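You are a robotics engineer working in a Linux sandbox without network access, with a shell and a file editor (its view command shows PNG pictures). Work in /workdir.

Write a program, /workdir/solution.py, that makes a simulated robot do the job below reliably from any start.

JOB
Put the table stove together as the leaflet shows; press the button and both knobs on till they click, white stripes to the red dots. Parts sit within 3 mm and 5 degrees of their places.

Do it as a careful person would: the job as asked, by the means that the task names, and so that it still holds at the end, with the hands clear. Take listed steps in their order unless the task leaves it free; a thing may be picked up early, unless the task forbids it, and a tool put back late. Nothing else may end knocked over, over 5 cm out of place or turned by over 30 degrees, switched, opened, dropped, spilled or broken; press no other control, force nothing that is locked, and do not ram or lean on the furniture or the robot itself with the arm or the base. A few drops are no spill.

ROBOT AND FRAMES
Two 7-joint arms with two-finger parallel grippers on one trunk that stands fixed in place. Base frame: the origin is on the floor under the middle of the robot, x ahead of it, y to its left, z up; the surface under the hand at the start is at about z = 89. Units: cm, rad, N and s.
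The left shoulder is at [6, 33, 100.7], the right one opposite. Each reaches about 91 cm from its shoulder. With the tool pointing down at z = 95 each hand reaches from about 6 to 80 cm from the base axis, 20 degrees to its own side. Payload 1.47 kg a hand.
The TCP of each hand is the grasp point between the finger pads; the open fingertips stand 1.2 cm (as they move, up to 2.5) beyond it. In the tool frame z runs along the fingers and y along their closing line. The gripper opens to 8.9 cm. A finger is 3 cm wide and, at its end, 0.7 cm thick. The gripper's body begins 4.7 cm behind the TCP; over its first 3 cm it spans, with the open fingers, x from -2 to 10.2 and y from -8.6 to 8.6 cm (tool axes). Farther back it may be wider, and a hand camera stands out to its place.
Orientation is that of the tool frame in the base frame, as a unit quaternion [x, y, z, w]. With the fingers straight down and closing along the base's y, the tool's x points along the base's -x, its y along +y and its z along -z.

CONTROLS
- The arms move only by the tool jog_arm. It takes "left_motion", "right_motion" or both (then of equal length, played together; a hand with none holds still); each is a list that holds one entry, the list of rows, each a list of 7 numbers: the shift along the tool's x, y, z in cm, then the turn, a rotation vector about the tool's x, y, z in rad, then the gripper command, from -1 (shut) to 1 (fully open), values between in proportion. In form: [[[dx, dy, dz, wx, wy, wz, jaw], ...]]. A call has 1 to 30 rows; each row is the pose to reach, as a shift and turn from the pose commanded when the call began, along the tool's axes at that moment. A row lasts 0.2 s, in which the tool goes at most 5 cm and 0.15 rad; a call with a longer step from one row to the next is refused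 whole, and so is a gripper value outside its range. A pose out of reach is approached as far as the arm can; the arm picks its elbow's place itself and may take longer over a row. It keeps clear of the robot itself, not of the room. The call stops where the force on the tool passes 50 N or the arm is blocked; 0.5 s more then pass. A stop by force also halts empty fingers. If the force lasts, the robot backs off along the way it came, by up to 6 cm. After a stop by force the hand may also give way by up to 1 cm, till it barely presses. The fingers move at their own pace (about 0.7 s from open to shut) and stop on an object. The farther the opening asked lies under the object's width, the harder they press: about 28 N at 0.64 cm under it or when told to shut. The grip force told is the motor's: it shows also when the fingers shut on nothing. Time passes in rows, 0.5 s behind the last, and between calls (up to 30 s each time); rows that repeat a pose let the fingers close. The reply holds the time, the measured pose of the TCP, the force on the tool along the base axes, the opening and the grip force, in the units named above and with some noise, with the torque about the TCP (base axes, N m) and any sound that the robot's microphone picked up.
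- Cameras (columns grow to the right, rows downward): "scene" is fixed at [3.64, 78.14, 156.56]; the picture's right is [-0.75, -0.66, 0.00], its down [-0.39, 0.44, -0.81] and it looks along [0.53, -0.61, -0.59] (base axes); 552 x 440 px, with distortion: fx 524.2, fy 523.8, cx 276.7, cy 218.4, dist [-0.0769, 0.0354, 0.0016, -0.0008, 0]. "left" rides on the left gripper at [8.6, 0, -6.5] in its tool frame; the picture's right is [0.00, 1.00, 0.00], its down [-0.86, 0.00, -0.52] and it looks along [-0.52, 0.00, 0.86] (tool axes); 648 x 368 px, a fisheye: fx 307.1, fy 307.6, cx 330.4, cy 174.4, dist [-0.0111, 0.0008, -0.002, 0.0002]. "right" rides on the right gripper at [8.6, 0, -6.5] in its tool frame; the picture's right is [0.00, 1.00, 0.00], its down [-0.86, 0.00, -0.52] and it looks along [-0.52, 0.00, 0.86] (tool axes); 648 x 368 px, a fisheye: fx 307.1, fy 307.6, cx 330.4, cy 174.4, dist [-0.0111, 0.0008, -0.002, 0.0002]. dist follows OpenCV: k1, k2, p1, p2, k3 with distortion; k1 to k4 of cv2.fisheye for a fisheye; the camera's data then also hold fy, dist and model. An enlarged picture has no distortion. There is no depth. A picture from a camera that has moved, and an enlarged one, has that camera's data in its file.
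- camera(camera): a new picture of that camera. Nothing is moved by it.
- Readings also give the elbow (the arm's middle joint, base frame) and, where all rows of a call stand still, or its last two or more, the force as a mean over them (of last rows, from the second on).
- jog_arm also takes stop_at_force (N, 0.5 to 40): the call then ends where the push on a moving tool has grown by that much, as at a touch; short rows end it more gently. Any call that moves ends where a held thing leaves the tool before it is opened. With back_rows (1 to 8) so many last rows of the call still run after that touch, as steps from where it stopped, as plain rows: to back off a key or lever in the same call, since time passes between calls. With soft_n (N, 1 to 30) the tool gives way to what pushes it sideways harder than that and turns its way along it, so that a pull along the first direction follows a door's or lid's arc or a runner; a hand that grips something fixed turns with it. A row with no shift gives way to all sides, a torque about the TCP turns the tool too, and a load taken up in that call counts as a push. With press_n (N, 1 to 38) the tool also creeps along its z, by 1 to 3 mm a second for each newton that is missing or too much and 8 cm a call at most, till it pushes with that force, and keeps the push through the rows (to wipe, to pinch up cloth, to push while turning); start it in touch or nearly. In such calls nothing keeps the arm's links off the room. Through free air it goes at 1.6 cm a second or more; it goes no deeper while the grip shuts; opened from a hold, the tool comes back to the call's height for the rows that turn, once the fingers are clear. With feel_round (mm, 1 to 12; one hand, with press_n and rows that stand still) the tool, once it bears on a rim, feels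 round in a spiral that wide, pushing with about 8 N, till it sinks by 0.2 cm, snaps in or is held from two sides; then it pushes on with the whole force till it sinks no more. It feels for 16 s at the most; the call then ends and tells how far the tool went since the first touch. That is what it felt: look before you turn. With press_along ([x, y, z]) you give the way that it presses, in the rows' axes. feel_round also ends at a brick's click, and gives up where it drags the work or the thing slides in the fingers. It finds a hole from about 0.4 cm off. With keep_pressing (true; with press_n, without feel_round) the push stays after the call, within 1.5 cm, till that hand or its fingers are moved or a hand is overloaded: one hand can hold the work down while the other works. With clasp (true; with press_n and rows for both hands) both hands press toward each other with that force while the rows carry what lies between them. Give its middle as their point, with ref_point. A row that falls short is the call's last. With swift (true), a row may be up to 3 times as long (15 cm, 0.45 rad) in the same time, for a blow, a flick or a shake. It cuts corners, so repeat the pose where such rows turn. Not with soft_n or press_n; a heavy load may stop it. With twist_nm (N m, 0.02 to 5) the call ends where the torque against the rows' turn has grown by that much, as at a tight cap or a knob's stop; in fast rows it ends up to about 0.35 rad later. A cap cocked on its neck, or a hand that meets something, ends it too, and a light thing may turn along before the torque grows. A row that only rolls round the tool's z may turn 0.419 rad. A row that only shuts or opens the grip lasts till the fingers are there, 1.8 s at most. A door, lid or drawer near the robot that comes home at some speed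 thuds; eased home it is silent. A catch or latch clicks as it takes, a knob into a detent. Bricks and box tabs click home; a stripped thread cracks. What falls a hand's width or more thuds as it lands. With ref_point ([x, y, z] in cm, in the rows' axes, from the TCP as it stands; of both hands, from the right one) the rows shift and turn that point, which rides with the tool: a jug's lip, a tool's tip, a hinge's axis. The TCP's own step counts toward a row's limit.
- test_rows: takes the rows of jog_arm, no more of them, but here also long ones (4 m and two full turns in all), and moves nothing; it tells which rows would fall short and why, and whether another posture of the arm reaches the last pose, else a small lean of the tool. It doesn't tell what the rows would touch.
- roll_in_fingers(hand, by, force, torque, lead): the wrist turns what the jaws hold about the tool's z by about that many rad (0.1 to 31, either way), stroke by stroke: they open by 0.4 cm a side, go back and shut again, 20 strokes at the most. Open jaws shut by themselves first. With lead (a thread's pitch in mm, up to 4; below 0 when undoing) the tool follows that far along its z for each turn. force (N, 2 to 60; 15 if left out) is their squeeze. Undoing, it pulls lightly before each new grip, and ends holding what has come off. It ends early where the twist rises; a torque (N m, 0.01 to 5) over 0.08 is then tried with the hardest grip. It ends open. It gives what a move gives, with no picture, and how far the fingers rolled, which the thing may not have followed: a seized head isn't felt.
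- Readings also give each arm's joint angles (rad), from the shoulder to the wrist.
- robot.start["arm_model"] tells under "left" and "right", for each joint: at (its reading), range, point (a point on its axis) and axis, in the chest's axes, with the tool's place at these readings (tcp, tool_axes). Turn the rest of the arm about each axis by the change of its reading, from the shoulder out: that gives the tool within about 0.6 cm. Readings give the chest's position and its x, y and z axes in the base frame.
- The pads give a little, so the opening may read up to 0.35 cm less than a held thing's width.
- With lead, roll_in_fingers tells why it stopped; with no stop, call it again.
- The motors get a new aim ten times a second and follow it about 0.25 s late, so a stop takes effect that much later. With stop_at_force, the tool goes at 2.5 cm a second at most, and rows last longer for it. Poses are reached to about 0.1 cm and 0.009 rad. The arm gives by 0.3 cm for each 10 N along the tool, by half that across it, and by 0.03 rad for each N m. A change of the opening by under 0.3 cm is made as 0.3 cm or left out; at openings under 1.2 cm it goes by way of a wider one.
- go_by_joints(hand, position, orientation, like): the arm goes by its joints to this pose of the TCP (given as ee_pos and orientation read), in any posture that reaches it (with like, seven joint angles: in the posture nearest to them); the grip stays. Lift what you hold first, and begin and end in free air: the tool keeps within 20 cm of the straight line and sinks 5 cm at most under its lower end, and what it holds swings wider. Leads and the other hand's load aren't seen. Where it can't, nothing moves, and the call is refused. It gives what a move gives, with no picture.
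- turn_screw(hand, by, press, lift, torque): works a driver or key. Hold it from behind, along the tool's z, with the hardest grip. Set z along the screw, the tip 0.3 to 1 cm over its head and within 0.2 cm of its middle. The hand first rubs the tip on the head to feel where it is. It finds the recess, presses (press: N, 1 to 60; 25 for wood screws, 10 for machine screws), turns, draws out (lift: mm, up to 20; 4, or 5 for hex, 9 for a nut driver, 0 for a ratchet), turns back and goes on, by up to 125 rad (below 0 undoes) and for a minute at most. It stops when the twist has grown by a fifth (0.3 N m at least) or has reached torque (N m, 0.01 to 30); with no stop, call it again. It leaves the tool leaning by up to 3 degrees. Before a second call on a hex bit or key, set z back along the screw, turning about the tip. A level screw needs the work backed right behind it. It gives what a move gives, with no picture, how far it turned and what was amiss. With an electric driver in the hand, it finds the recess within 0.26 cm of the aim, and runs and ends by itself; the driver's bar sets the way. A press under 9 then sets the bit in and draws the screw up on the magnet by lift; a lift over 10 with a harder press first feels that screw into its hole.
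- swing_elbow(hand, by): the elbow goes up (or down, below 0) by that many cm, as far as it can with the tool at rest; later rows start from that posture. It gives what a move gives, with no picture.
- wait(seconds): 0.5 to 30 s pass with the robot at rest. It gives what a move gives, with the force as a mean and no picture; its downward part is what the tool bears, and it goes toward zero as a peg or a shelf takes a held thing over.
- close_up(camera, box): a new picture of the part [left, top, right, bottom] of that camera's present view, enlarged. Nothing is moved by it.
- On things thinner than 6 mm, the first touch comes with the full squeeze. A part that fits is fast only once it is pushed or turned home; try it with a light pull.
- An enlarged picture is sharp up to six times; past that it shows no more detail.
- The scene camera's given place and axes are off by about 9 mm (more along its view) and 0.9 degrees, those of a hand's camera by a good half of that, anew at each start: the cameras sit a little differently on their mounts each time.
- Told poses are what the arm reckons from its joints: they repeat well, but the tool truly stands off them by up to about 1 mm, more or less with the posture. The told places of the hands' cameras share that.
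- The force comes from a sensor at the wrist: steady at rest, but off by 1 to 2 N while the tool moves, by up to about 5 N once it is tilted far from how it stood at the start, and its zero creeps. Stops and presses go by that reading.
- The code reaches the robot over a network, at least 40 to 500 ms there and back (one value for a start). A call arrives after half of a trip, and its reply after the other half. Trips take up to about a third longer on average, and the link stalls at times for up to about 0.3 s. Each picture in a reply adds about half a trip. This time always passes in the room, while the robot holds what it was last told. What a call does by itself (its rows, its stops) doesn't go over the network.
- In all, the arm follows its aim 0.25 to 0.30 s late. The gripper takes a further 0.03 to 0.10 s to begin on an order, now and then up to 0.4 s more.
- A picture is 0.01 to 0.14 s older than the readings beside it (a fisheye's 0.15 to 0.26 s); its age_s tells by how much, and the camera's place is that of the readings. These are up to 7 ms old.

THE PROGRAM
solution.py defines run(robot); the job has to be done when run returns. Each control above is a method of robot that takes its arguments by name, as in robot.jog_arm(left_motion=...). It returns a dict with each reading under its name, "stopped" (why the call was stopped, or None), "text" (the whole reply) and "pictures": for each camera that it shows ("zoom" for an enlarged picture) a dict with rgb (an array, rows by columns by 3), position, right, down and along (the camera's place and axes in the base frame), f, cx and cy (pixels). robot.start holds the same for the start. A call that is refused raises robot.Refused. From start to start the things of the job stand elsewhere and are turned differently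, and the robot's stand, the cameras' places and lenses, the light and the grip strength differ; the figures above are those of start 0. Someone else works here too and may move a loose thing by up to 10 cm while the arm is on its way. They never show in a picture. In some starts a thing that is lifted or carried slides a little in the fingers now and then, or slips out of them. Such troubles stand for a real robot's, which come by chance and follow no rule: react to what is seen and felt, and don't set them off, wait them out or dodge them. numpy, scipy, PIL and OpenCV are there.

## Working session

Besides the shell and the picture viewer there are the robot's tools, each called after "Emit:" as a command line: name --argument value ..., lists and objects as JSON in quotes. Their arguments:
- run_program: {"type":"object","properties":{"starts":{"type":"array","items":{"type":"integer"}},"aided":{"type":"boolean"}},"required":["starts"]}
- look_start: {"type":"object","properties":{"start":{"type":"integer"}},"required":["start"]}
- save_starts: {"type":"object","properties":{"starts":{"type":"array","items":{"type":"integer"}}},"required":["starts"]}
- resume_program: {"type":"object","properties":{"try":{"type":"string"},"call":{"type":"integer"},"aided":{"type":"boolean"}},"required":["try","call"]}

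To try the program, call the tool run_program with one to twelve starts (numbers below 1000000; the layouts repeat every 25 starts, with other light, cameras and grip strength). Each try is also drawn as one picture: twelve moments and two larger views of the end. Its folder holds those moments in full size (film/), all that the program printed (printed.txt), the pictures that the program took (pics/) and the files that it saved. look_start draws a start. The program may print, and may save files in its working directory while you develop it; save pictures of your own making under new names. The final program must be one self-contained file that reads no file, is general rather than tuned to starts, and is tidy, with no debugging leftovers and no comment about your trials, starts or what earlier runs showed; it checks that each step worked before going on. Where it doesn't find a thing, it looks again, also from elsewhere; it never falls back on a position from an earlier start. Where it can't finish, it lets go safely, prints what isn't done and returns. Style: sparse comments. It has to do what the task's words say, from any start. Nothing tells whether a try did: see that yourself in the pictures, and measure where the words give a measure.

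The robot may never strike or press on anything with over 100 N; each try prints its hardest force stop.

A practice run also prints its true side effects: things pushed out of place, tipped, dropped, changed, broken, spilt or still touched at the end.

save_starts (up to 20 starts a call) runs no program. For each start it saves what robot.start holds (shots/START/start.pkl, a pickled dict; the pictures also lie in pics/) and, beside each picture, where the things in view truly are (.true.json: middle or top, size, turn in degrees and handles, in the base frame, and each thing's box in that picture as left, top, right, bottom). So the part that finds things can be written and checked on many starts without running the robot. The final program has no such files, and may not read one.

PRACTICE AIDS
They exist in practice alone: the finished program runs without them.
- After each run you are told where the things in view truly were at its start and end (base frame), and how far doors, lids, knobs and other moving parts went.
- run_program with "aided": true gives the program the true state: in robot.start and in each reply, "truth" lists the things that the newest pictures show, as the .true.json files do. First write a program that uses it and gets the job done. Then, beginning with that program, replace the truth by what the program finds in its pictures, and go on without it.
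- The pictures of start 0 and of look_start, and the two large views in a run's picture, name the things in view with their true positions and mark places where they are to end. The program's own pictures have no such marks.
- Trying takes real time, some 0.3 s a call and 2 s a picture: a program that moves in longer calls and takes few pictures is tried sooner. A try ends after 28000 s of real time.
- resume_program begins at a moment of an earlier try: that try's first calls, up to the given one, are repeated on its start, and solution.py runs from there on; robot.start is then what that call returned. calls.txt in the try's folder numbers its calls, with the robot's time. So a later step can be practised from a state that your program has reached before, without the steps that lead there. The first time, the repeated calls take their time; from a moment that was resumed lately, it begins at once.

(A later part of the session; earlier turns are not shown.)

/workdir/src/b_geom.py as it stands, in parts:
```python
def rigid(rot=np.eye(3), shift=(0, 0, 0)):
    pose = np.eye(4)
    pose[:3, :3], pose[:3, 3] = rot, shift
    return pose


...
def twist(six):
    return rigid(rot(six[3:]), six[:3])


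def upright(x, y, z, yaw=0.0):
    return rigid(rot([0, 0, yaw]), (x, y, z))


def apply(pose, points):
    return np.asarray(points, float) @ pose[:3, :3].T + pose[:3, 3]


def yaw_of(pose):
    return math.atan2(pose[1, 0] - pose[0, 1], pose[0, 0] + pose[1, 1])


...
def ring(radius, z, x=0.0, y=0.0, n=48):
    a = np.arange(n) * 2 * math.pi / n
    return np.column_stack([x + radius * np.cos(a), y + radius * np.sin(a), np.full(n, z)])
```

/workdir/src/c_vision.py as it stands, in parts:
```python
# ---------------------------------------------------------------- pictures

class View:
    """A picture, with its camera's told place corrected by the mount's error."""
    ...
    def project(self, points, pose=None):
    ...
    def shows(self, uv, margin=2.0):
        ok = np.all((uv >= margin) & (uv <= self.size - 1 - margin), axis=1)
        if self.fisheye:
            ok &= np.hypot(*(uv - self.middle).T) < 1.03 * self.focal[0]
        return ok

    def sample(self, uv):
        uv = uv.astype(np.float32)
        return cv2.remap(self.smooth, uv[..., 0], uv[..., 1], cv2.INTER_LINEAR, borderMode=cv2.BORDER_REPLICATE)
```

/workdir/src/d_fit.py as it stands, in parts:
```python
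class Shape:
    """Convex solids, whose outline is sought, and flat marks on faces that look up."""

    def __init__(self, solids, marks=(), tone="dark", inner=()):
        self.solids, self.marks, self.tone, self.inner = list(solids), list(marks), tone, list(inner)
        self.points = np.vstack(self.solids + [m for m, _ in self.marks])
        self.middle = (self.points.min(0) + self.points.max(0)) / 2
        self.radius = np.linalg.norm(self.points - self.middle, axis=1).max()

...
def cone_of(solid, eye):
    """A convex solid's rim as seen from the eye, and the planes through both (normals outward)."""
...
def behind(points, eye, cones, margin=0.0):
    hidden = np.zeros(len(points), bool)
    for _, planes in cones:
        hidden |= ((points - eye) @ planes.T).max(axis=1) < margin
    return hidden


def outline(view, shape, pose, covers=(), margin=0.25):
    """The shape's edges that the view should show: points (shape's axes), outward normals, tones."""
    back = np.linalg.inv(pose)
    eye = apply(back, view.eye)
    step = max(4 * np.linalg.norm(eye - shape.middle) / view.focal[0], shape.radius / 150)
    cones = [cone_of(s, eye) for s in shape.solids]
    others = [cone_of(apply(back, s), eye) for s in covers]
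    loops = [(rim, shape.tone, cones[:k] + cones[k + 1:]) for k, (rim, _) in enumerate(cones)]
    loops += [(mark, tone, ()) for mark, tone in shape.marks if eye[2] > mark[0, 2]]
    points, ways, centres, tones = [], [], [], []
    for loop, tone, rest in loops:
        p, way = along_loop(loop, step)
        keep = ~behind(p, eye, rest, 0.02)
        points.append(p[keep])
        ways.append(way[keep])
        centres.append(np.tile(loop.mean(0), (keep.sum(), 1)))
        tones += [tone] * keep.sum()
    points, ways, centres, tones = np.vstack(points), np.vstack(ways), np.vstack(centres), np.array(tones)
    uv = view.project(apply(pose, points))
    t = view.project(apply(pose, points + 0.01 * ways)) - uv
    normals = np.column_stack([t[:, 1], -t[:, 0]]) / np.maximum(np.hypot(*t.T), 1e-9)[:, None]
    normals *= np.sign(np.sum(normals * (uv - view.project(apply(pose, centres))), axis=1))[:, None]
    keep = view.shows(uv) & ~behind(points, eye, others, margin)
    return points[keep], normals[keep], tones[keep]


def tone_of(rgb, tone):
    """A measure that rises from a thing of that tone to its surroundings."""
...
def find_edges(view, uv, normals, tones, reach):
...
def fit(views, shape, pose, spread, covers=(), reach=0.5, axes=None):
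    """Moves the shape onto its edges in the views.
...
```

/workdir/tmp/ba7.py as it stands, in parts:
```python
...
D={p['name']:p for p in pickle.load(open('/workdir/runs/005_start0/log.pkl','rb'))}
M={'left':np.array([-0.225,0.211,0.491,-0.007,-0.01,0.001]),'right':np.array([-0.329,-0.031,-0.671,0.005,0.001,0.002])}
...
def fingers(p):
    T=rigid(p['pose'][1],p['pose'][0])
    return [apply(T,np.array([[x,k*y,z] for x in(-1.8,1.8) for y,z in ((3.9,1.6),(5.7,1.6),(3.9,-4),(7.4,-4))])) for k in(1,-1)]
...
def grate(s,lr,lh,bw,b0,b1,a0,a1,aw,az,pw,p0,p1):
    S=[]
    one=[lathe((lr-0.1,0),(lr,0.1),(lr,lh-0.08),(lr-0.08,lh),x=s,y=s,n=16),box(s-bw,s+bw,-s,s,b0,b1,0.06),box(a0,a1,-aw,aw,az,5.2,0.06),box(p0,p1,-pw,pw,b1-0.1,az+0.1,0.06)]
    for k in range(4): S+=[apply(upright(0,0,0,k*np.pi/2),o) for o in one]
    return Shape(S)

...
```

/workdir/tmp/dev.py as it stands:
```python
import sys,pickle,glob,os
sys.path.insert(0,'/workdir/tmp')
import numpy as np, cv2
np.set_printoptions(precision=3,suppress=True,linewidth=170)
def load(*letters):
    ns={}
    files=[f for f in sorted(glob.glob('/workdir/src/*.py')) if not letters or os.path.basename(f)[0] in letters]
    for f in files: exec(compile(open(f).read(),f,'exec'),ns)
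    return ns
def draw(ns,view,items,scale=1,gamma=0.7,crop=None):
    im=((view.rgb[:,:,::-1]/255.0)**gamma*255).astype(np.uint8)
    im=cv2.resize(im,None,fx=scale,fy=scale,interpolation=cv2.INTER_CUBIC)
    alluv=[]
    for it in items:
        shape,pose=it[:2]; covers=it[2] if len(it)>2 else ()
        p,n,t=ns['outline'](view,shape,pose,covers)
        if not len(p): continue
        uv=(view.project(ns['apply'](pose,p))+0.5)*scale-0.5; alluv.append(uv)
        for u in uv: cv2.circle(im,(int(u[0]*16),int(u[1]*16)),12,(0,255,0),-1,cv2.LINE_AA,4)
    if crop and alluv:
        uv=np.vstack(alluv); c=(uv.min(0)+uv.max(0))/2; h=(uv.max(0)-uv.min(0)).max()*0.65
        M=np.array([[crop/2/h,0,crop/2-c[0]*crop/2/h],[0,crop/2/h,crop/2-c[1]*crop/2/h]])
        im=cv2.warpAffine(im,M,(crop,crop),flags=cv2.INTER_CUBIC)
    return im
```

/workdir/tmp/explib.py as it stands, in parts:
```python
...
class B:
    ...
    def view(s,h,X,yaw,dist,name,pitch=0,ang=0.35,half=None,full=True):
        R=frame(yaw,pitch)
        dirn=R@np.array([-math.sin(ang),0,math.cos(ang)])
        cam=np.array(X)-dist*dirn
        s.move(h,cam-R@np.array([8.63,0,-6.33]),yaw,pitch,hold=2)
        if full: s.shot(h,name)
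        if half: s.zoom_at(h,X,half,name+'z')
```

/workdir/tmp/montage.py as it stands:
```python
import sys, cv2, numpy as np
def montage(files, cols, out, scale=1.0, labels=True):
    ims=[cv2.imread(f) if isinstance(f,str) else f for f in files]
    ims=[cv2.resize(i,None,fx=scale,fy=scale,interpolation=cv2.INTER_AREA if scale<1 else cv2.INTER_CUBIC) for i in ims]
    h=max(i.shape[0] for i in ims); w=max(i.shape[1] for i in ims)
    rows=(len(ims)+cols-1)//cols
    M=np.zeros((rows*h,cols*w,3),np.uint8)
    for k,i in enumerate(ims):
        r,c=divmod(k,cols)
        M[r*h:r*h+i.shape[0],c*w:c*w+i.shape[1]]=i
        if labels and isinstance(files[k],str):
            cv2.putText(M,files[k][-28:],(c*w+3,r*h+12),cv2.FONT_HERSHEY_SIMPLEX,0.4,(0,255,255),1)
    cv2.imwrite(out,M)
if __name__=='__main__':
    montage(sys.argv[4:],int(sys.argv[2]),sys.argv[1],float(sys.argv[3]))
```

View /workdir/tmp/m.png

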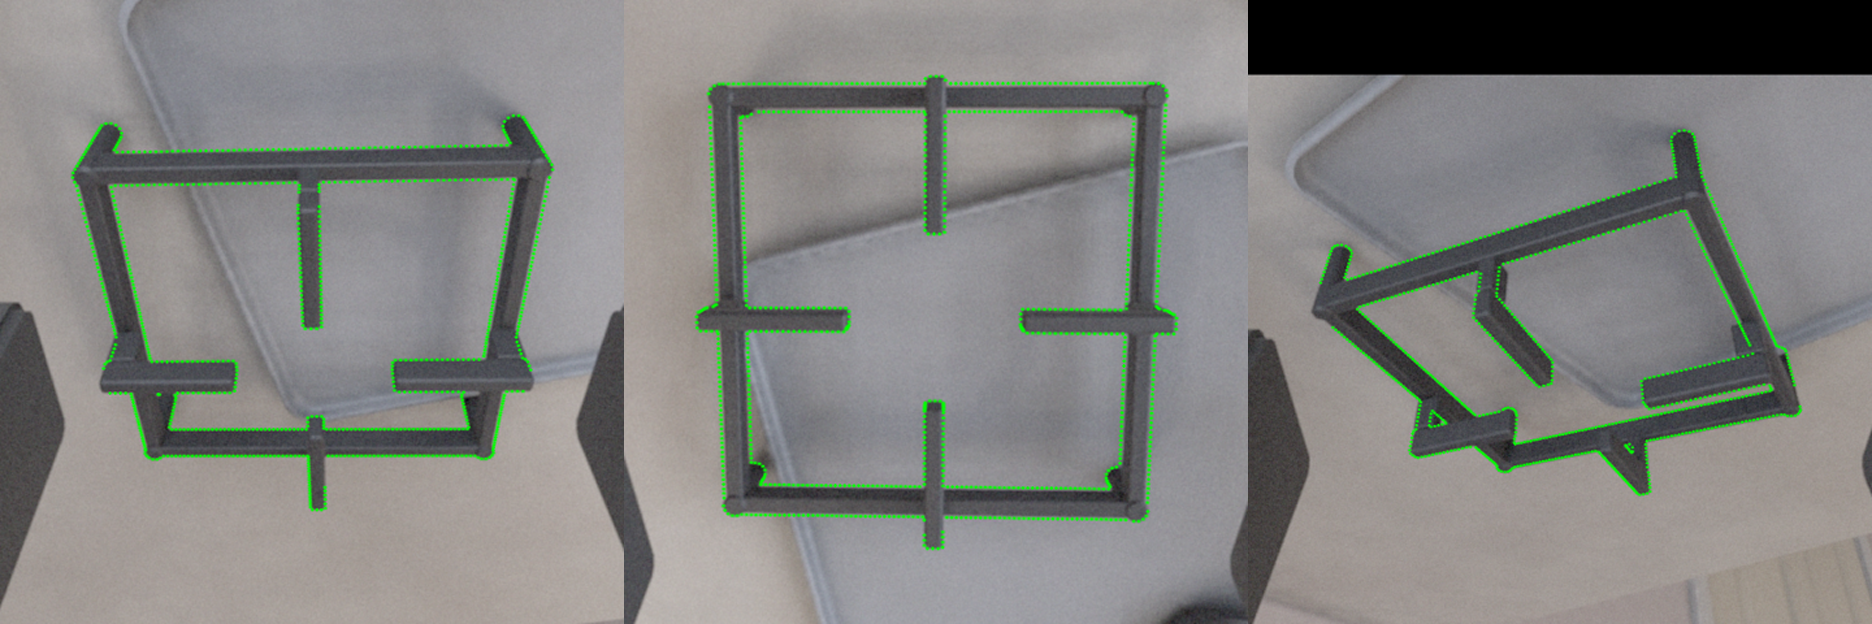

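```bash
cd /workdir/tmp; python3 - <<'E'
s=open('ba6.py').read()
i=s.index('ims=[]')
s=s[:i]+'''
G=dict(s=6.8,lr=0.4,lh=3.0,bw=0.33,b0=2.1,b1=2.85,a0=2.6,a1=7.1,aw=0.3,az=4.2,pw=0.3,p0=6.4,p1=7.1)
keys=list(G); g0=np.array(list(G.values())); g=g0.copy(); n=len(g)
pics=[D[k] for k in ['Lg0z','Lg1z','Lg2z']]; views=[View(p,M[p['hand']]) for p in pics]
T=rigid(rot([0.024,0.021,2.894]),[71.911,43.533,89.188])
for it in range(6):
    Js=[];rs=[];ws=[]
    for v,p in zip(views,pics):
        P,N,Tn=outline(v,grate(*g),T,fingers(p)); uv=v.project(apply(T,P)); off,w=find_edges(v,uv,N,Tn,6 if it<3 else 4)
        cols=[]
        for k in range(n):
            P2,N2,_=outline(v,grate(*(g+0.02*np.eye(n)[k])),T,fingers(p)); u2=v.project(apply(T,P2))
            d,j=cKDTree(np.hstack([u2,N2*8])).query(np.hstack([uv,N*8])); cols.append(np.where(d<3.5,((u2[j]-uv)*(N+N2[j])/2).sum(1)/0.02,0))
        for k in range(6): cols.append(((v.project(apply(T@twist(1e-4*np.eye(6)[k]),P))-uv)*N).sum(1)/1e-4)
        Js.append(np.column_stack(cols)); rs.append(-off); ws.append(w)
    J=np.vstack(Js); r0=np.concatenate(rs); w0=np.concatenate(ws); dx=np.zeros(n+6); sp=np.r_[np.full(n,0.1),np.ones(6)]
    for k in range(8):
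        w=w0/(1+((r0+J@dx)/0.7)**2); dx=-np.linalg.solve(J.T@(J*w[:,None])+np.diag(1/sp**2),J.T@(w*r0)+np.r_[g-g0,np.zeros(6)]/sp**2)
    g+=dx[:n]; T=T@twist(dx[n:])
    print(np.median(np.abs(r0)).round(2),dict(zip(keys,g.round(3).tolist())),T[:3,3])
'''
open('ba7.py','w').write(s)
E
python3 ba7.py
```

```text
0.78 {'s': 6.778, 'lr': 0.384, 'lh': 3.017, 'bw': 0.283, 'b0': 1.953, 'b1': 2.926, 'a0': 2.621, 'a1': 7.034, 'aw': 0.282, 'az': 4.259, 'pw': 0.287, 'p0': 6.264, 'p1': 7.053} [71.907 43.526 89.208]
0.26 {'s': 6.778, 'lr': 0.384, 'lh': 3.016, 'bw': 0.283, 'b0': 1.954, 'b1': 2.927, 'a0': 2.619, 'a1': 7.037, 'aw': 0.283, 'az': 4.261, 'pw': 0.284, 'p0': 6.092, 'p1': 7.056} [71.907 43.526 89.207]
0.26 {'s': 6.778, 'lr': 0.384, 'lh': 3.016, 'bw': 0.282, 'b0': 1.954, 'b1': 2.928, 'a0': 2.619, 'a1': 7.037, 'aw': 0.283, 'az': 4.261, 'pw': 0.287, 'p0': 6.112, 'p1': 7.052} [71.907 43.526 89.207]
0.26 {'s': 6.778, 'lr': 0.384, 'lh': 3.016, 'bw': 0.282, 'b0': 1.954, 'b1': 2.928, 'a0': 2.619, 'a1': 7.037, 'aw': 0.283, 'az': 4.261, 'pw': 0.283, 'p0': 6.099, 'p1': 7.056} [71.907 43.526 89.207]
0.26 {'s': 6.778, 'lr': 0.384, 'lh': 3.016, 'bw': 0.282, 'b0': 1.954, 'b1': 2.928, 'a0': 2.619, 'a1': 7.037, 'aw': 0.283, 'az': 4.261, 'pw': 0.287, 'p0': 6.11, 'p1': 7.053} [71.907 43.526 89.207]
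0.26 {'s': 6.778, 'lr': 0.384, 'lh': 3.016, 'bw': 0.282, 'b0': 1.954, 'b1': 2.928, 'a0': 2.619, 'a1': 7.036, 'aw': 0.283, 'az': 4.261, 'pw': 0.284, 'p0': 6.1, 'p1': 7.056} [71.907 43.526 89.207]
```

```bash
cd /workdir
cat > solution.py <<'E'
def run(robot):
    r=robot.close_up(camera='scene',box=[0,0,552,440])
    for t in r['truth']:
        if 'leaflet' in t['name'] or 'tray' in t['name'] or t['name']=='table stove': print(t['name'],t['centre'],t['yaw'],t['size'])
E
cd tmp; cat > o1.py <<'E'
from dev import *
ns=load('a','b','c'); globals().update(ns)
from montage import montage
def ortho(v,z,x0,x1,y0,y1,res):
    xs=np.arange(x1,x0,-res); ys=np.arange(y1,y0,-res)
    X,Y=np.meshgrid(xs,ys,indexing='ij')
    uv=v.project(np.column_stack([X.ravel(),Y.ravel(),np.full(X.size,z)]))
    im=v.sample(uv.reshape(*X.shape,2))*v.shows(uv).reshape(*X.shape,1)
    im=((im/255)**0.6*255).astype(np.uint8)[:,:,::-1].copy()
    for x in range(30,110,10):
        r=int((x1-x)/res); cv2.line(im,(0,r),(10,r),(0,0,255)); cv2.putText(im,str(x),(12,r),0,0.4,(0,0,255))
    for y in range(-80,80,10):
        c=int((y1-y)/res); cv2.line(im,(c,0),(c,10),(0,0,255)); cv2.putText(im,str(y),(c,22),0,0.4,(0,0,255))
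    return im
ims=[]
for s,c in [(9,'right'),(9,'scene'),(0,'right'),(3,'scene'),(10,'right'),(4,'scene')]:
    d=pickle.load(open(f'../shots/{s}/start.pkl','rb'))
    ims.append(ortho(View(d['pictures'][c]),89,25,115,-85,75,0.2))
montage(ims,2,'m.png')
E
python3 o1.py
```

```text
(no output)
```

View /workdir/tmp/m.png

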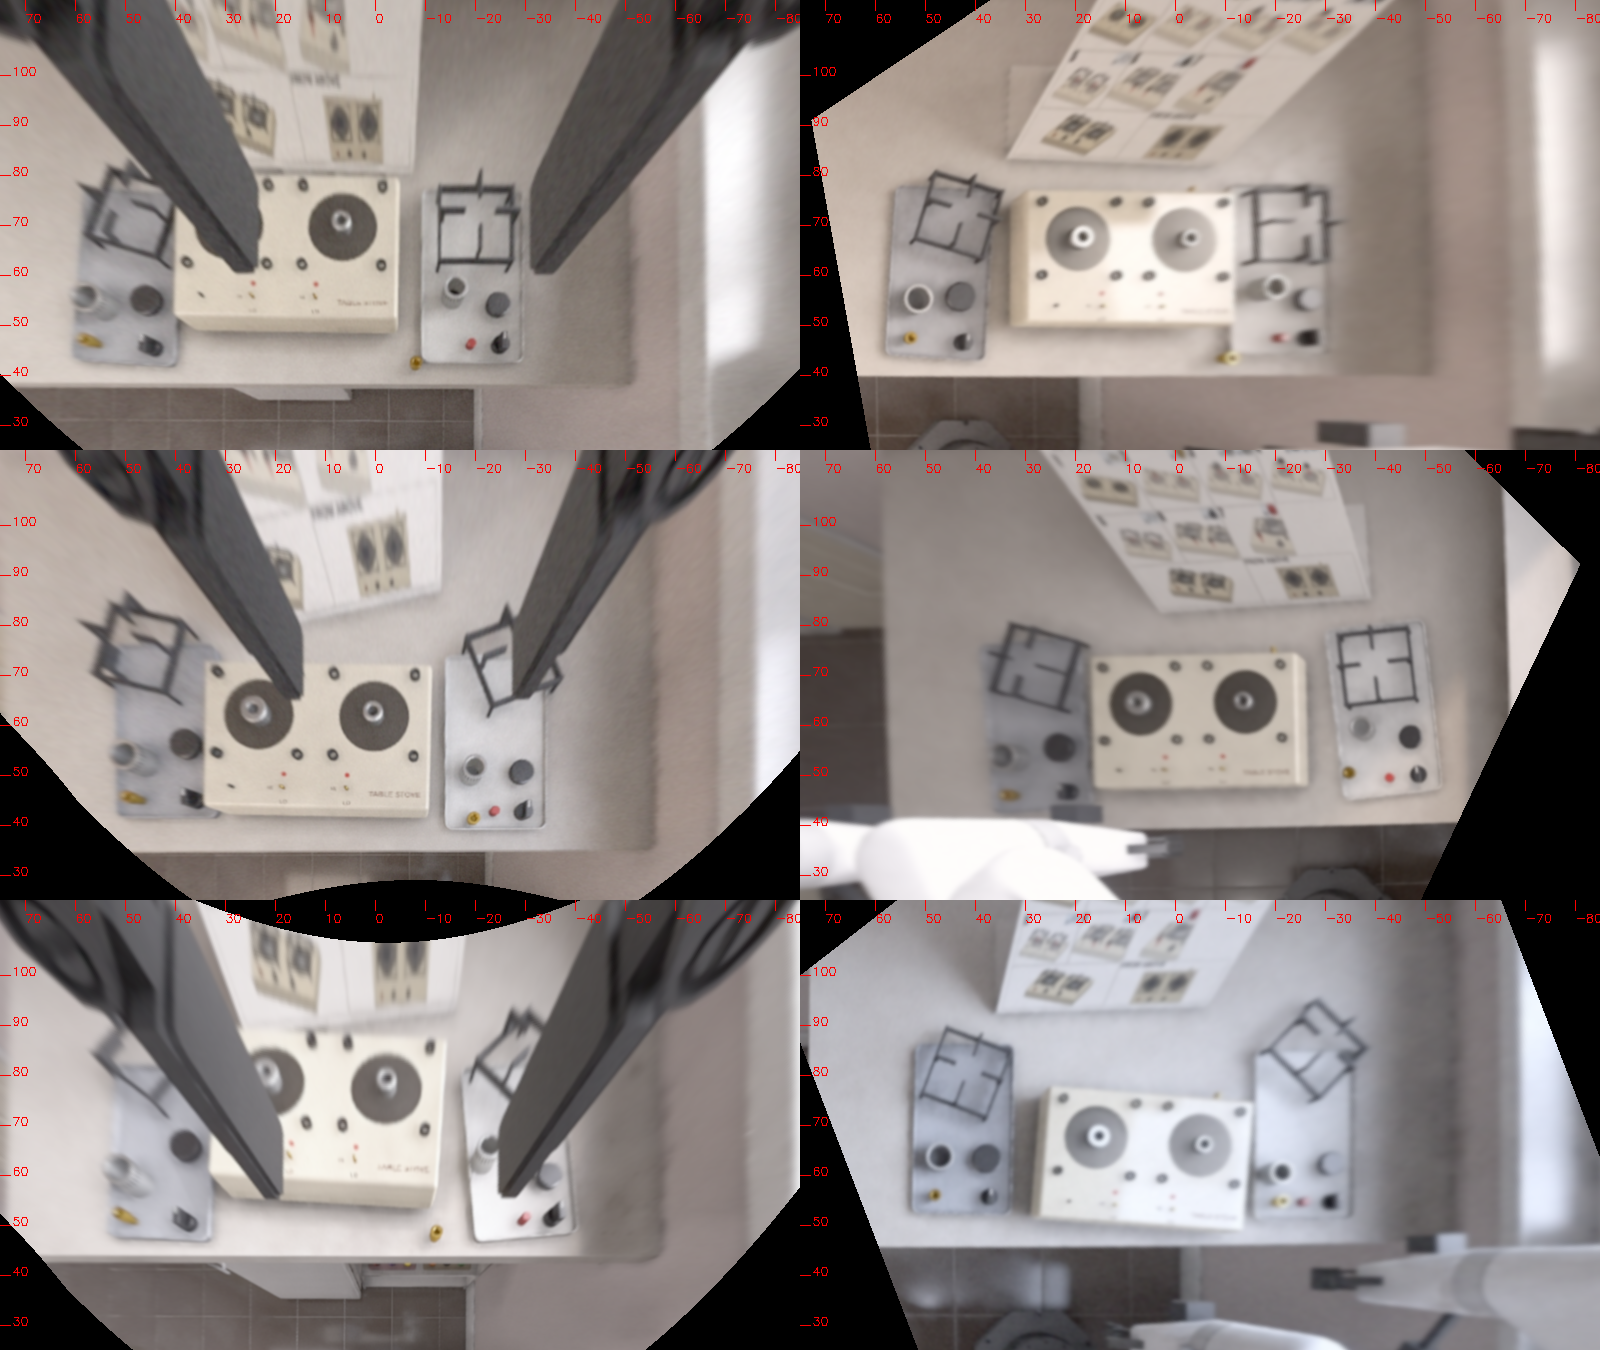

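```bash
cd /workdir
cat > src/e_models.py <<'E'

# ---------------------------------------------------------------- the things

TABLE_Z, TRAY_Z, STOVE_Z = 89.0, 89.4, 95.0


def lathe(*profile, x=0.0, y=0.0, n=48):
    return np.vstack([ring(r, z, x, y, n) for r, z in profile])


def block(xs, ys, zs, bevel=0.0):
    corners = []
    for cut in (np.ones((3, 3)) - np.eye(3)) * bevel if bevel else [np.zeros(3)]:
        ends = [(lo + c, hi - c) for (lo, hi), c in zip((xs, ys, zs), cut)]
        corners += [(x, y, z) for x in ends[0] for y in ends[1] for z in ends[2]]
    return np.array(corners, float)


def circle_edge(radius, z, x=0.0, y=0.0, n=32):
    return ring(radius, z, x, y, n), ring(1, 0, n=n)[:, :2]


def joined(edges):
    return np.vstack([p for p, _ in edges]), np.vstack([n for _, n in edges])


class Kind:
    """A sort of part, with its origin under its middle.

    sign: a level pattern of edges that it is sought by; width, tip, offset: the grip's width, the
    fingertips' height and their distance from its middle; period: the turn after which it looks
    the same (0 if round); lean: how far the hand may lean on it.
    """

    def __init__(self, name, shape, sign, width, tip, offset=0.0, period=0.0, lean=0.45):
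        self.name, self.shape, self.sign = name, shape, sign
        self.width, self.tip, self.offset, self.period, self.lean = width, tip, offset, period, lean
        self.height = shape.points[:, 2].max()
        self.radius = np.hypot(*shape.points[:, :2].T).max()


def crown_kind(name, r):
    marks = [(ring(r - 0.525, 3.0), "steel"), (ring(r - 0.65 + 0.05 * (r < 2.5), 2.9), "steel")]
    if r < 2.5:
        marks[0] = (ring(r - 0.475, 3.0), "steel")
    shape = Shape([lathe((r, 0), (r, 2.95), (r - 0.05, 3.0))], marks, "steel")
    return Kind(name, shape, joined([circle_edge(r, 3.0), circle_edge(r - 0.58, 3.0)]), 2 * r, 1.1)


def lid_kind(name, r, spigot):
    solids = [lathe((r, 0.6), (r, 1.3), (r - 0.3, 1.5)), lathe((spigot - 0.12, 0), (spigot, 0.12), (spigot, 0.6))]
    return Kind(name, Shape(solids), circle_edge(r + 0.1, 1.0), 2 * r, 0.62)


def grate_kind():
    side = [lathe((0.29, 0), (0.39, 0.1), (0.39, 2.92), (0.31, 3.0), x=6.79, y=6.79, n=16),
            block((6.5, 7.08), (-6.79, 6.79), (1.95, 2.93), 0.06),
            block((2.62, 7.06), (-0.29, 0.29), (4.25, 5.2), 0.06),
            block((6.1, 7.06), (-0.29, 0.29), (2.85, 4.35), 0.06)]
    bar = [(np.array([(6.8 + 0.45 * s, y, 2.45) for y in (-5.5, -4.2, -2.9, -1.6, 1.6, 2.9, 4.2, 5.5)]),
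            np.tile([s, 0.0], (8, 1))) for s in (1, -1)]
    turns = [upright(0, 0, 0, k * math.pi / 2) for k in range(4)]
    sign = joined([(apply(t, p), n @ t[:2, :2].T) for t in turns for p, n in bar])
    shape = Shape([apply(t, s) for t in turns for s in side])
    return Kind("grate", shape, sign, 0.58, 4.15, offset=4.2, period=math.pi / 2, lean=0.65)


def knob_kind():
    solids = [lathe((1.7, 0), (1.7, 1.0), (1.6, 1.1)), block((-1.58, 1.58), (-0.58, 0.58), (0.9, 2.4), 0.12)]
    stripe = np.array([(0.2, -0.14, 2.41), (1.4, -0.14, 2.41), (1.4, 0.14, 2.41), (0.2, 0.14, 2.41)])
    return Kind("knob", Shape(solids, [(stripe, "light")]), circle_edge(1.85, 0.9), 1.18, 1.2,
                period=2 * math.pi, lean=0.3)


TUBE = Kind("tube", Shape([lathe((1.2, 1.2), (1.2, 2.16), (1.16, 2.2)), lathe((0.745, 0), (0.825, 0.08), (0.825, 1.2))],
                          tone="brass"), circle_edge(1.3, 1.5), 2.4, 1.25)
BUTTON = Kind("button", Shape([lathe((0.9, 0), (0.9, 1.3), (0.7, 1.5))], tone="red"),
              circle_edge(1.0, 0.7), 1.8, 0.4, lean=0.25)
CROWNS = crown_kind("large crown", 2.8), crown_kind("small crown", 2.25)
LIDS = lid_kind("large lid", 2.9, 2.1), lid_kind("small lid", 2.35, 1.6)
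GRATE, KNOB = grate_kind(), knob_kind()

# The stove's axes: origin on its top between the burners, x to its back, y to its left.
BURNER_YS, SHAFT_YS, BUTTON_Y, CONTROLS_X = (9.8, -9.8), (5.4, -5.4), 14.0, -12.4
SOCKETS = [(a * 6.8, y + b * 6.8) for y in BURNER_YS for a in (1, -1) for b in (1, -1)]
STOVE_BODY = block((-16.0, 9.0), (-19.5, 19.5), (-6.0, 0.0))
STOVE = Kind(
    "stove",
    Shape([lathe((0.9, 0), (0.9, 0.55), (0.85, 0.6), x=x, y=y, n=24) for x, y in SOCKETS]
          + [lathe((0.3, 0), (0.3, 0.7), (0.2, 0.8), x=CONTROLS_X, y=BUTTON_Y, n=16)],
          [(ring(5.985, 0.02, 0, y, 96), "dark") for y in BURNER_YS]
          + [(ring(0.44, 0.02, -10.0, y, 24), "red") for y in SHAFT_YS]),
    joined([circle_edge(6.0, 0, 0, y) for y in BURNER_YS] + [circle_edge(1.0, 0, x, y, 4) for x, y in SOCKETS]),
    0, 0, period=2 * math.pi)

E
cat > src/f_search.py <<'E'

# ---------------------------------------------------------------- searching


def sign_peaks(view, kind, level, middle, half, covers=(), count=4):
    """The likeliest places (score, pose) of a kind of thing that stands on that level near the middle."""
    points, normals = kind.sign
    blur = np.clip(0.03 * kind.radius + 0.12, 0.15, 0.45)
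    cell = 0.75 * blur
    rim = int(np.hypot(*points[:, :2].T).max() / cell) + 2
    xs, ys = (middle[k] + cell * np.arange(-int(half[k] / cell) - rim, int(half[k] / cell) + rim + 1) for k in (0, 1))
    grid = np.stack(np.broadcast_arrays(xs[:, None], ys[None, :], level + points[0, 2]), -1).reshape(-1, 3)
    uv = view.project(grid)
    seen = view.shows(uv) & ((grid - view.eye) @ view.pose[:3, 2] > 1)
    seen &= ~behind(grid, view.eye, [cone_of(s, view.eye) for s in covers])
    rgb = cv2.GaussianBlur(view.sample(uv.reshape(len(xs), len(ys), 2)), (0, 0), blur / cell)
    tone = tone_of(rgb, kind.shape.tone)
    gx, gy = (g / (cv2.blur(rgb.mean(2), (7, 7)) + 15) for g in np.gradient(tone))
    weight = seen.reshape(tone.shape) / np.sqrt(gx * gx + gy * gy + (0.02 if kind.shape.tone == "steel" else 0.06) ** 2)
    gx, gy = (gx * weight).astype(np.float32), (gy * weight).astype(np.float32)
    nx, ny = len(xs) - 2 * rim, len(ys) - 2 * rim
    best, best_yaw = np.full((nx, ny), -1.0), np.zeros((nx, ny))
    period = {KNOB: 0, STOVE: math.pi}.get(kind, kind.period)
    for yaw in np.arange(0, period, 2 * blur / kind.radius) if period else [0.0]:
        turn = rot([0, 0, yaw])[:2, :2]
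        total = np.zeros((nx, ny), np.float32)
        for (i, j), (a, b) in zip(np.rint(points[:, :2] @ turn.T / cell).astype(int) + rim, normals @ turn.T):
            along = float(a) * gx[i:i + nx, j:j + ny] + float(b) * gy[i:i + nx, j:j + ny]
            total += along * along if kind.shape.tone == "steel" else along
        best_yaw[total > best] = yaw
        best = np.maximum(best, total)
    peaks = []
    for _ in range(count):
        i, j = np.unravel_index(np.argmax(best), best.shape)
        if best[i, j] < 0.25 * len(points):
            break
        peaks.append((best[i, j] / len(points), upright(xs[i + rim], ys[j + rim], level, best_yaw[i, j])))
        cv2.circle(best, (int(j), int(i)), int(max(1.5, 0.3 * kind.radius) / cell), -1.0, -1)
    return peaks


def stripe_yaw(view, pose):
    yaws = np.arange(72) * math.pi / 36
    spots = [[apply(pose, (r * math.cos(a), r * math.sin(a), 2.4)) for r in (0.5, 0.8, 1.1)] for a in yaws]
    light = view.sample(view.project(np.reshape(spots, (-1, 3))).reshape(72, 3, 2)).mean(axis=(1, 2))
    return yaws[np.argmax(light - 0.5 * (np.roll(light, 7) + np.roll(light, -7)))]


def solid_share(view, kind, pose):
    """How much of a black thing's top is black; other kinds pass."""
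    if kind not in LIDS and kind is not KNOB:
        return 1.0
    top = np.vstack([ring(s * kind.radius, 1.2, n=16) for s in (0.3, 0.6, 0.8)])
    around = ring(kind.radius + 1.3, 0.5, n=24)
    inside, outside = (view.sample(view.project(apply(pose, p))[None]).mean(2)[0] for p in (top, around))
    return float(np.mean(inside < 0.75 * np.percentile(outside, 70)))


def search(view, kind, level, middle, half, covers=(), count=4):
    """Fits of a kind of thing near the middle, best first."""
    fits = []
    for _, pose in sign_peaks(view, kind, level, middle, half, covers, count):
        turns = [stripe_yaw(view, pose)] if kind is KNOB else [0, math.pi] if kind is STOVE else [0]
        for turn in turns:
            spread = [0.6, 0.6, 0.2, 0, 0, 0.1 * bool(kind.period)]
            if kind in (GRATE, STOVE):
                spread[2:5] = 0.4, 0.02, 0.02
            found = fit([view], kind.shape, pose @ upright(0, 0, 0, turn), spread, covers, reach=0.6)
            shown = len(outline(view, kind.shape, found.pose, covers)[0]) / max(1, whole_outline(view, kind, found.pose))
            found.score *= min(1.0, shown / 0.6) * min(1.0, solid_share(view, kind, found.pose) / 0.8)
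            fits.append(found)
    return sorted(fits, key=lambda f: -f.score)


def whole_outline(view, kind, pose):
    return len(outline(view, kind.shape, pose, clip=False)[0])

E
python3 - <<'E'
s=open('/workdir/src/d_fit.py').read()
s=s.replace("def outline(view, shape, pose, covers=(), margin=0.25):","def outline(view, shape, pose, covers=(), clip=True):")
s=s.replace("keep = view.shows(uv) & ~behind(points, eye, others, margin)","keep = (view.shows(uv) | (not clip)) & ~behind(points, eye, others, 0.15)")
s=s.replace('tone="dark", inner=()','tone="dark"').replace("self.solids, self.marks, self.tone, self.inner = list(solids), list(marks), tone, list(inner)","self.solids, self.marks, self.tone = list(solids), list(marks), tone")
open('/workdir/src/d_fit.py','w').write(s)
E
cd tmp; cat > t1.py <<'E'
from dev import *
import json,time
ns=load('a','b','c','d','e','f'); globals().update(ns)
def fingers(T):
    return [apply(T,np.array([[x,k*y,z] for x in(-1.8,1.8) for y,z in ((3.9,1.6),(5.7,1.6),(3.9,-4),(7.4,-4))])) for k in(1,-1)]
K={'brass mixing tube':TUBE,'igniter button':BUTTON,'large burner crown':CROWNS[0],'small burner crown':CROWNS[1],'large burner lid':LIDS[0],'small burner lid':LIDS[1],'stove grate':GRATE,'stove knob':KNOB}
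for s in range(12):
    d=pickle.load(open(f'../shots/{s}/start.pkl','rb'))
    T={}
    for c in ['scene','left','right']:
        for t in json.load(open(f'../shots/{s}/pics/000_{c}.true.json'))['things']: T[(t['name'],tuple(t['centre']))]=t
    st=[t for t in T.values() if t['name']=='table stove'][0]
    for h in ('left','right'):
        v=View(d['pictures'][h]); cov=fingers(rigid(Rotation.from_quat(d[h+'_orientation']).as_matrix(),d[h+'_ee_pos']))
        t0=time.time(); F=search(v,STOVE,95,(62,0),(25,30),cov,2)
        S=F[0].pose; line=f"{s}{h[0]} stove {[round(f.score,2) for f in F][:3]} e{(S[:2,3]-st['centre'][:2]-[2.3,0]).round(1)} {np.degrees(yaw_of(S))-90-st['yaw']:.1f} |"
        sg=1 if h=='left' else -1
        for t in sorted(T.values(),key=lambda t:t['name']):
            if t['name'] in K and (t['centre'][1]-S[1,3])*sg>0:
                F=search(v,K[t['name']],89.3,apply(S,(0,sg*30,0)),(28,22),cov+[apply(S,STOVE_BODY)])
                good=[f.score for f in F if np.linalg.norm(f.pose[:2,3]-t['centre'][:2])<2.0]; bad=[f.score for f in F if np.linalg.norm(f.pose[:2,3]-t['centre'][:2])>=2.0]
                g,b=max(good+[0]),max(bad+[0])
                line+=f" {t['name'].split()[-1]} {g:.2f}/{b:.2f}{'!!' if g<=b else ''}"
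        print(line,f'{time.time()-t0:.1f}s')
E
python3 t1.py
```

```text
0l stove [1.0, 0.95, 0.52] e[-0.5  0.6] 0.1 | tube 0.71/0.04 crown 0.80/0.58 lid 1.00/0.45 grate 0.78/0.34 knob 1.00/0.52 0.8s
0r stove [1.0, 0.92, 0.53] e[0.6 0.2] -0.1 | tube 0.67/0.32 button 0.80/0.56 crown 0.82/0.55 lid 0.92/0.69 grate 0.74/0.31 knob 0.88/0.49 1.0s
1l stove [0.94, 0.81, 0.63] e[ 0.4 -0.2] -0.4 | tube 0.00/0.00!! crown 0.00/0.54!! lid 1.00/0.40 grate 0.72/0.28 knob 0.84/0.43 0.8s
1r stove [1.0, 0.87, 0.56] e[-0.1  0.1] 0.4 | tube 0.60/0.38 button 1.00/0.62 crown 0.81/0.60 lid 0.91/0.69 grate 1.00/0.43 knob 0.80/0.55 0.9s
2l stove [0.6, 0.59, 0.48] e[ 2.  19.8] -0.6 | tube 1.00/0.13 crown 0.00/0.53!! lid 0.00/0.50!! grate 0.00/0.00!! knob 0.81/0.44 0.7s
2r stove [1.0, 0.92, 0.53] e[0.4 0.1] -0.4 | tube 0.88/0.31 button 0.87/0.53 crown 0.82/0.62 lid 0.85/0.59 grate 0.95/0.37 knob 0.31/0.55!! 1.0s
3l stove [0.96, 0.78, 0.52] e[ 0.1 -0.8] -0.7 | tube 0.71/0.00 crown 0.79/0.53 lid 1.00/0.60 grate 0.97/0.27 knob 0.97/0.54 0.8s
3r stove [0.99, 0.85, 0.36] e[0.2 0.1] -0.2 | tube 1.00/0.29 button 0.85/0.62 crown 0.00/0.67!! lid 0.91/0.62 grate 0.00/0.37!! knob 0.48/0.59!! 1.2s
4l stove [0.93, 0.8, 0.55] e[0.1 0. ] -0.4 | tube 0.00/0.00!! crown 0.00/0.59!! lid 1.00/0.60 grate 0.91/0.40 knob 0.93/0.43 0.9s
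4r stove [1.0, 0.82, 0.53] e[-0.1  0.7] -0.0 | tube 1.00/0.31 button 1.00/0.38 crown 0.83/0.56 lid 0.80/0.78 grate 0.78/0.28 knob 0.80/0.54 1.1s
5l stove [0.51, 0.46, 0.37] e[ 8.9 10.4] 89.2 | tube 0.00/0.00!! crown 0.00/0.52!! lid 1.00/0.44 grate 0.00/0.41!! knob 0.97/0.45 0.7s
5r stove [1.0, 0.93, 0.59] e[-0.3  0.9] 0.2 | tube 0.78/0.42 button 0.73/0.69 crown 0.87/0.63 lid 0.84/0.80 grate 0.52/0.29 knob 0.47/0.44 1.0s
6l stove [0.92, 0.74, 0.38] e[-0.5 -0.1] -0.6 | tube 0.65/0.00 crown 0.00/0.53!! lid 1.00/0.42 grate 0.92/0.00 knob 0.97/0.43 0.8s
6r stove [1.0, 0.9, 0.53] e[-0.2 -0.2] -0.4 | tube 1.00/0.62 button 1.00/0.64 crown 0.79/0.50 lid 0.95/0.62 grate 0.52/0.28 knob 0.90/0.52 1.1s
7l stove [0.48, 0.48, 0.36] e[ 2.  19.9] 179.0 | tube 0.00/0.00!! crown 0.00/0.63!! lid 0.00/0.48!! grate 0.00/0.37!! knob 0.00/0.38!! 0.9s
7r stove [1.0, 0.85, 0.56] e[-0.3 -0.1] -0.5 | tube 0.56/0.27 button 1.00/0.38 crown 0.00/0.52!! lid 0.78/0.82!! grate 0.00/0.31!! knob 0.39/0.34 1.0s
8l stove [0.93, 0.8, 0.41] e[ 0.1 -0.4] 0.3 | tube 0.71/0.41 crown 0.00/0.74!! lid 1.00/0.49 grate 0.97/0.37 knob 0.97/0.27 0.9s
8r stove [1.0, 0.82, 0.36] e[ 0.8 -0.3] 0.1 | tube 0.65/0.38 button 0.92/0.71 crown 0.00/0.58!! lid 0.86/0.62 grate 0.00/0.39!! knob 0.87/0.42 0.9s
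9l stove [1.0, 0.87, 0.56] e[0.2 0.1] 0.5 | tube 1.00/0.50 crown 0.00/0.79!! lid 0.74/0.59 grate 0.85/0.35 knob 0.94/0.54 0.8s
9r stove [1.0, 0.86, 0.52] e[-1.2 -0. ] 0.2 | tube 0.80/0.00 button 0.92/0.62 crown 0.82/0.63 lid 0.91/0.80 grate 1.00/0.45 knob 0.79/0.50 1.1s
10l stove [0.53, 0.53, 0.32] e[12.9  8.9] 89.4 | tube 0.00/0.00!! crown 0.00/0.53!! lid 1.00/0.54 grate 0.00/0.38!! knob 0.93/0.44 1.0s
10r stove [0.99, 0.83, 0.61] e[-0.6 -0.5] -0.2 | tube 0.71/0.31 button 1.00/0.64 crown 0.00/0.66!! lid 0.00/0.43!! grate 0.00/0.33!! knob 0.70/0.41 1.1s
11l stove [0.98, 0.81, 0.49] e[ 0.4 -0.1] 0.5 | tube 1.00/0.00 crown 0.94/0.78 lid 0.93/0.60 grate 0.66/0.31 knob 0.93/0.69 0.9s
11r stove [0.62, 0.61, 0.5] e[  9.2 -11.1] -89.3 | tube 1.00/0.00 button 0.00/0.57!! crown 0.00/0.43!! lid 0.00/0.48!! grate 0.00/0.36!! knob 0.00/0.51!! 1.0s
```

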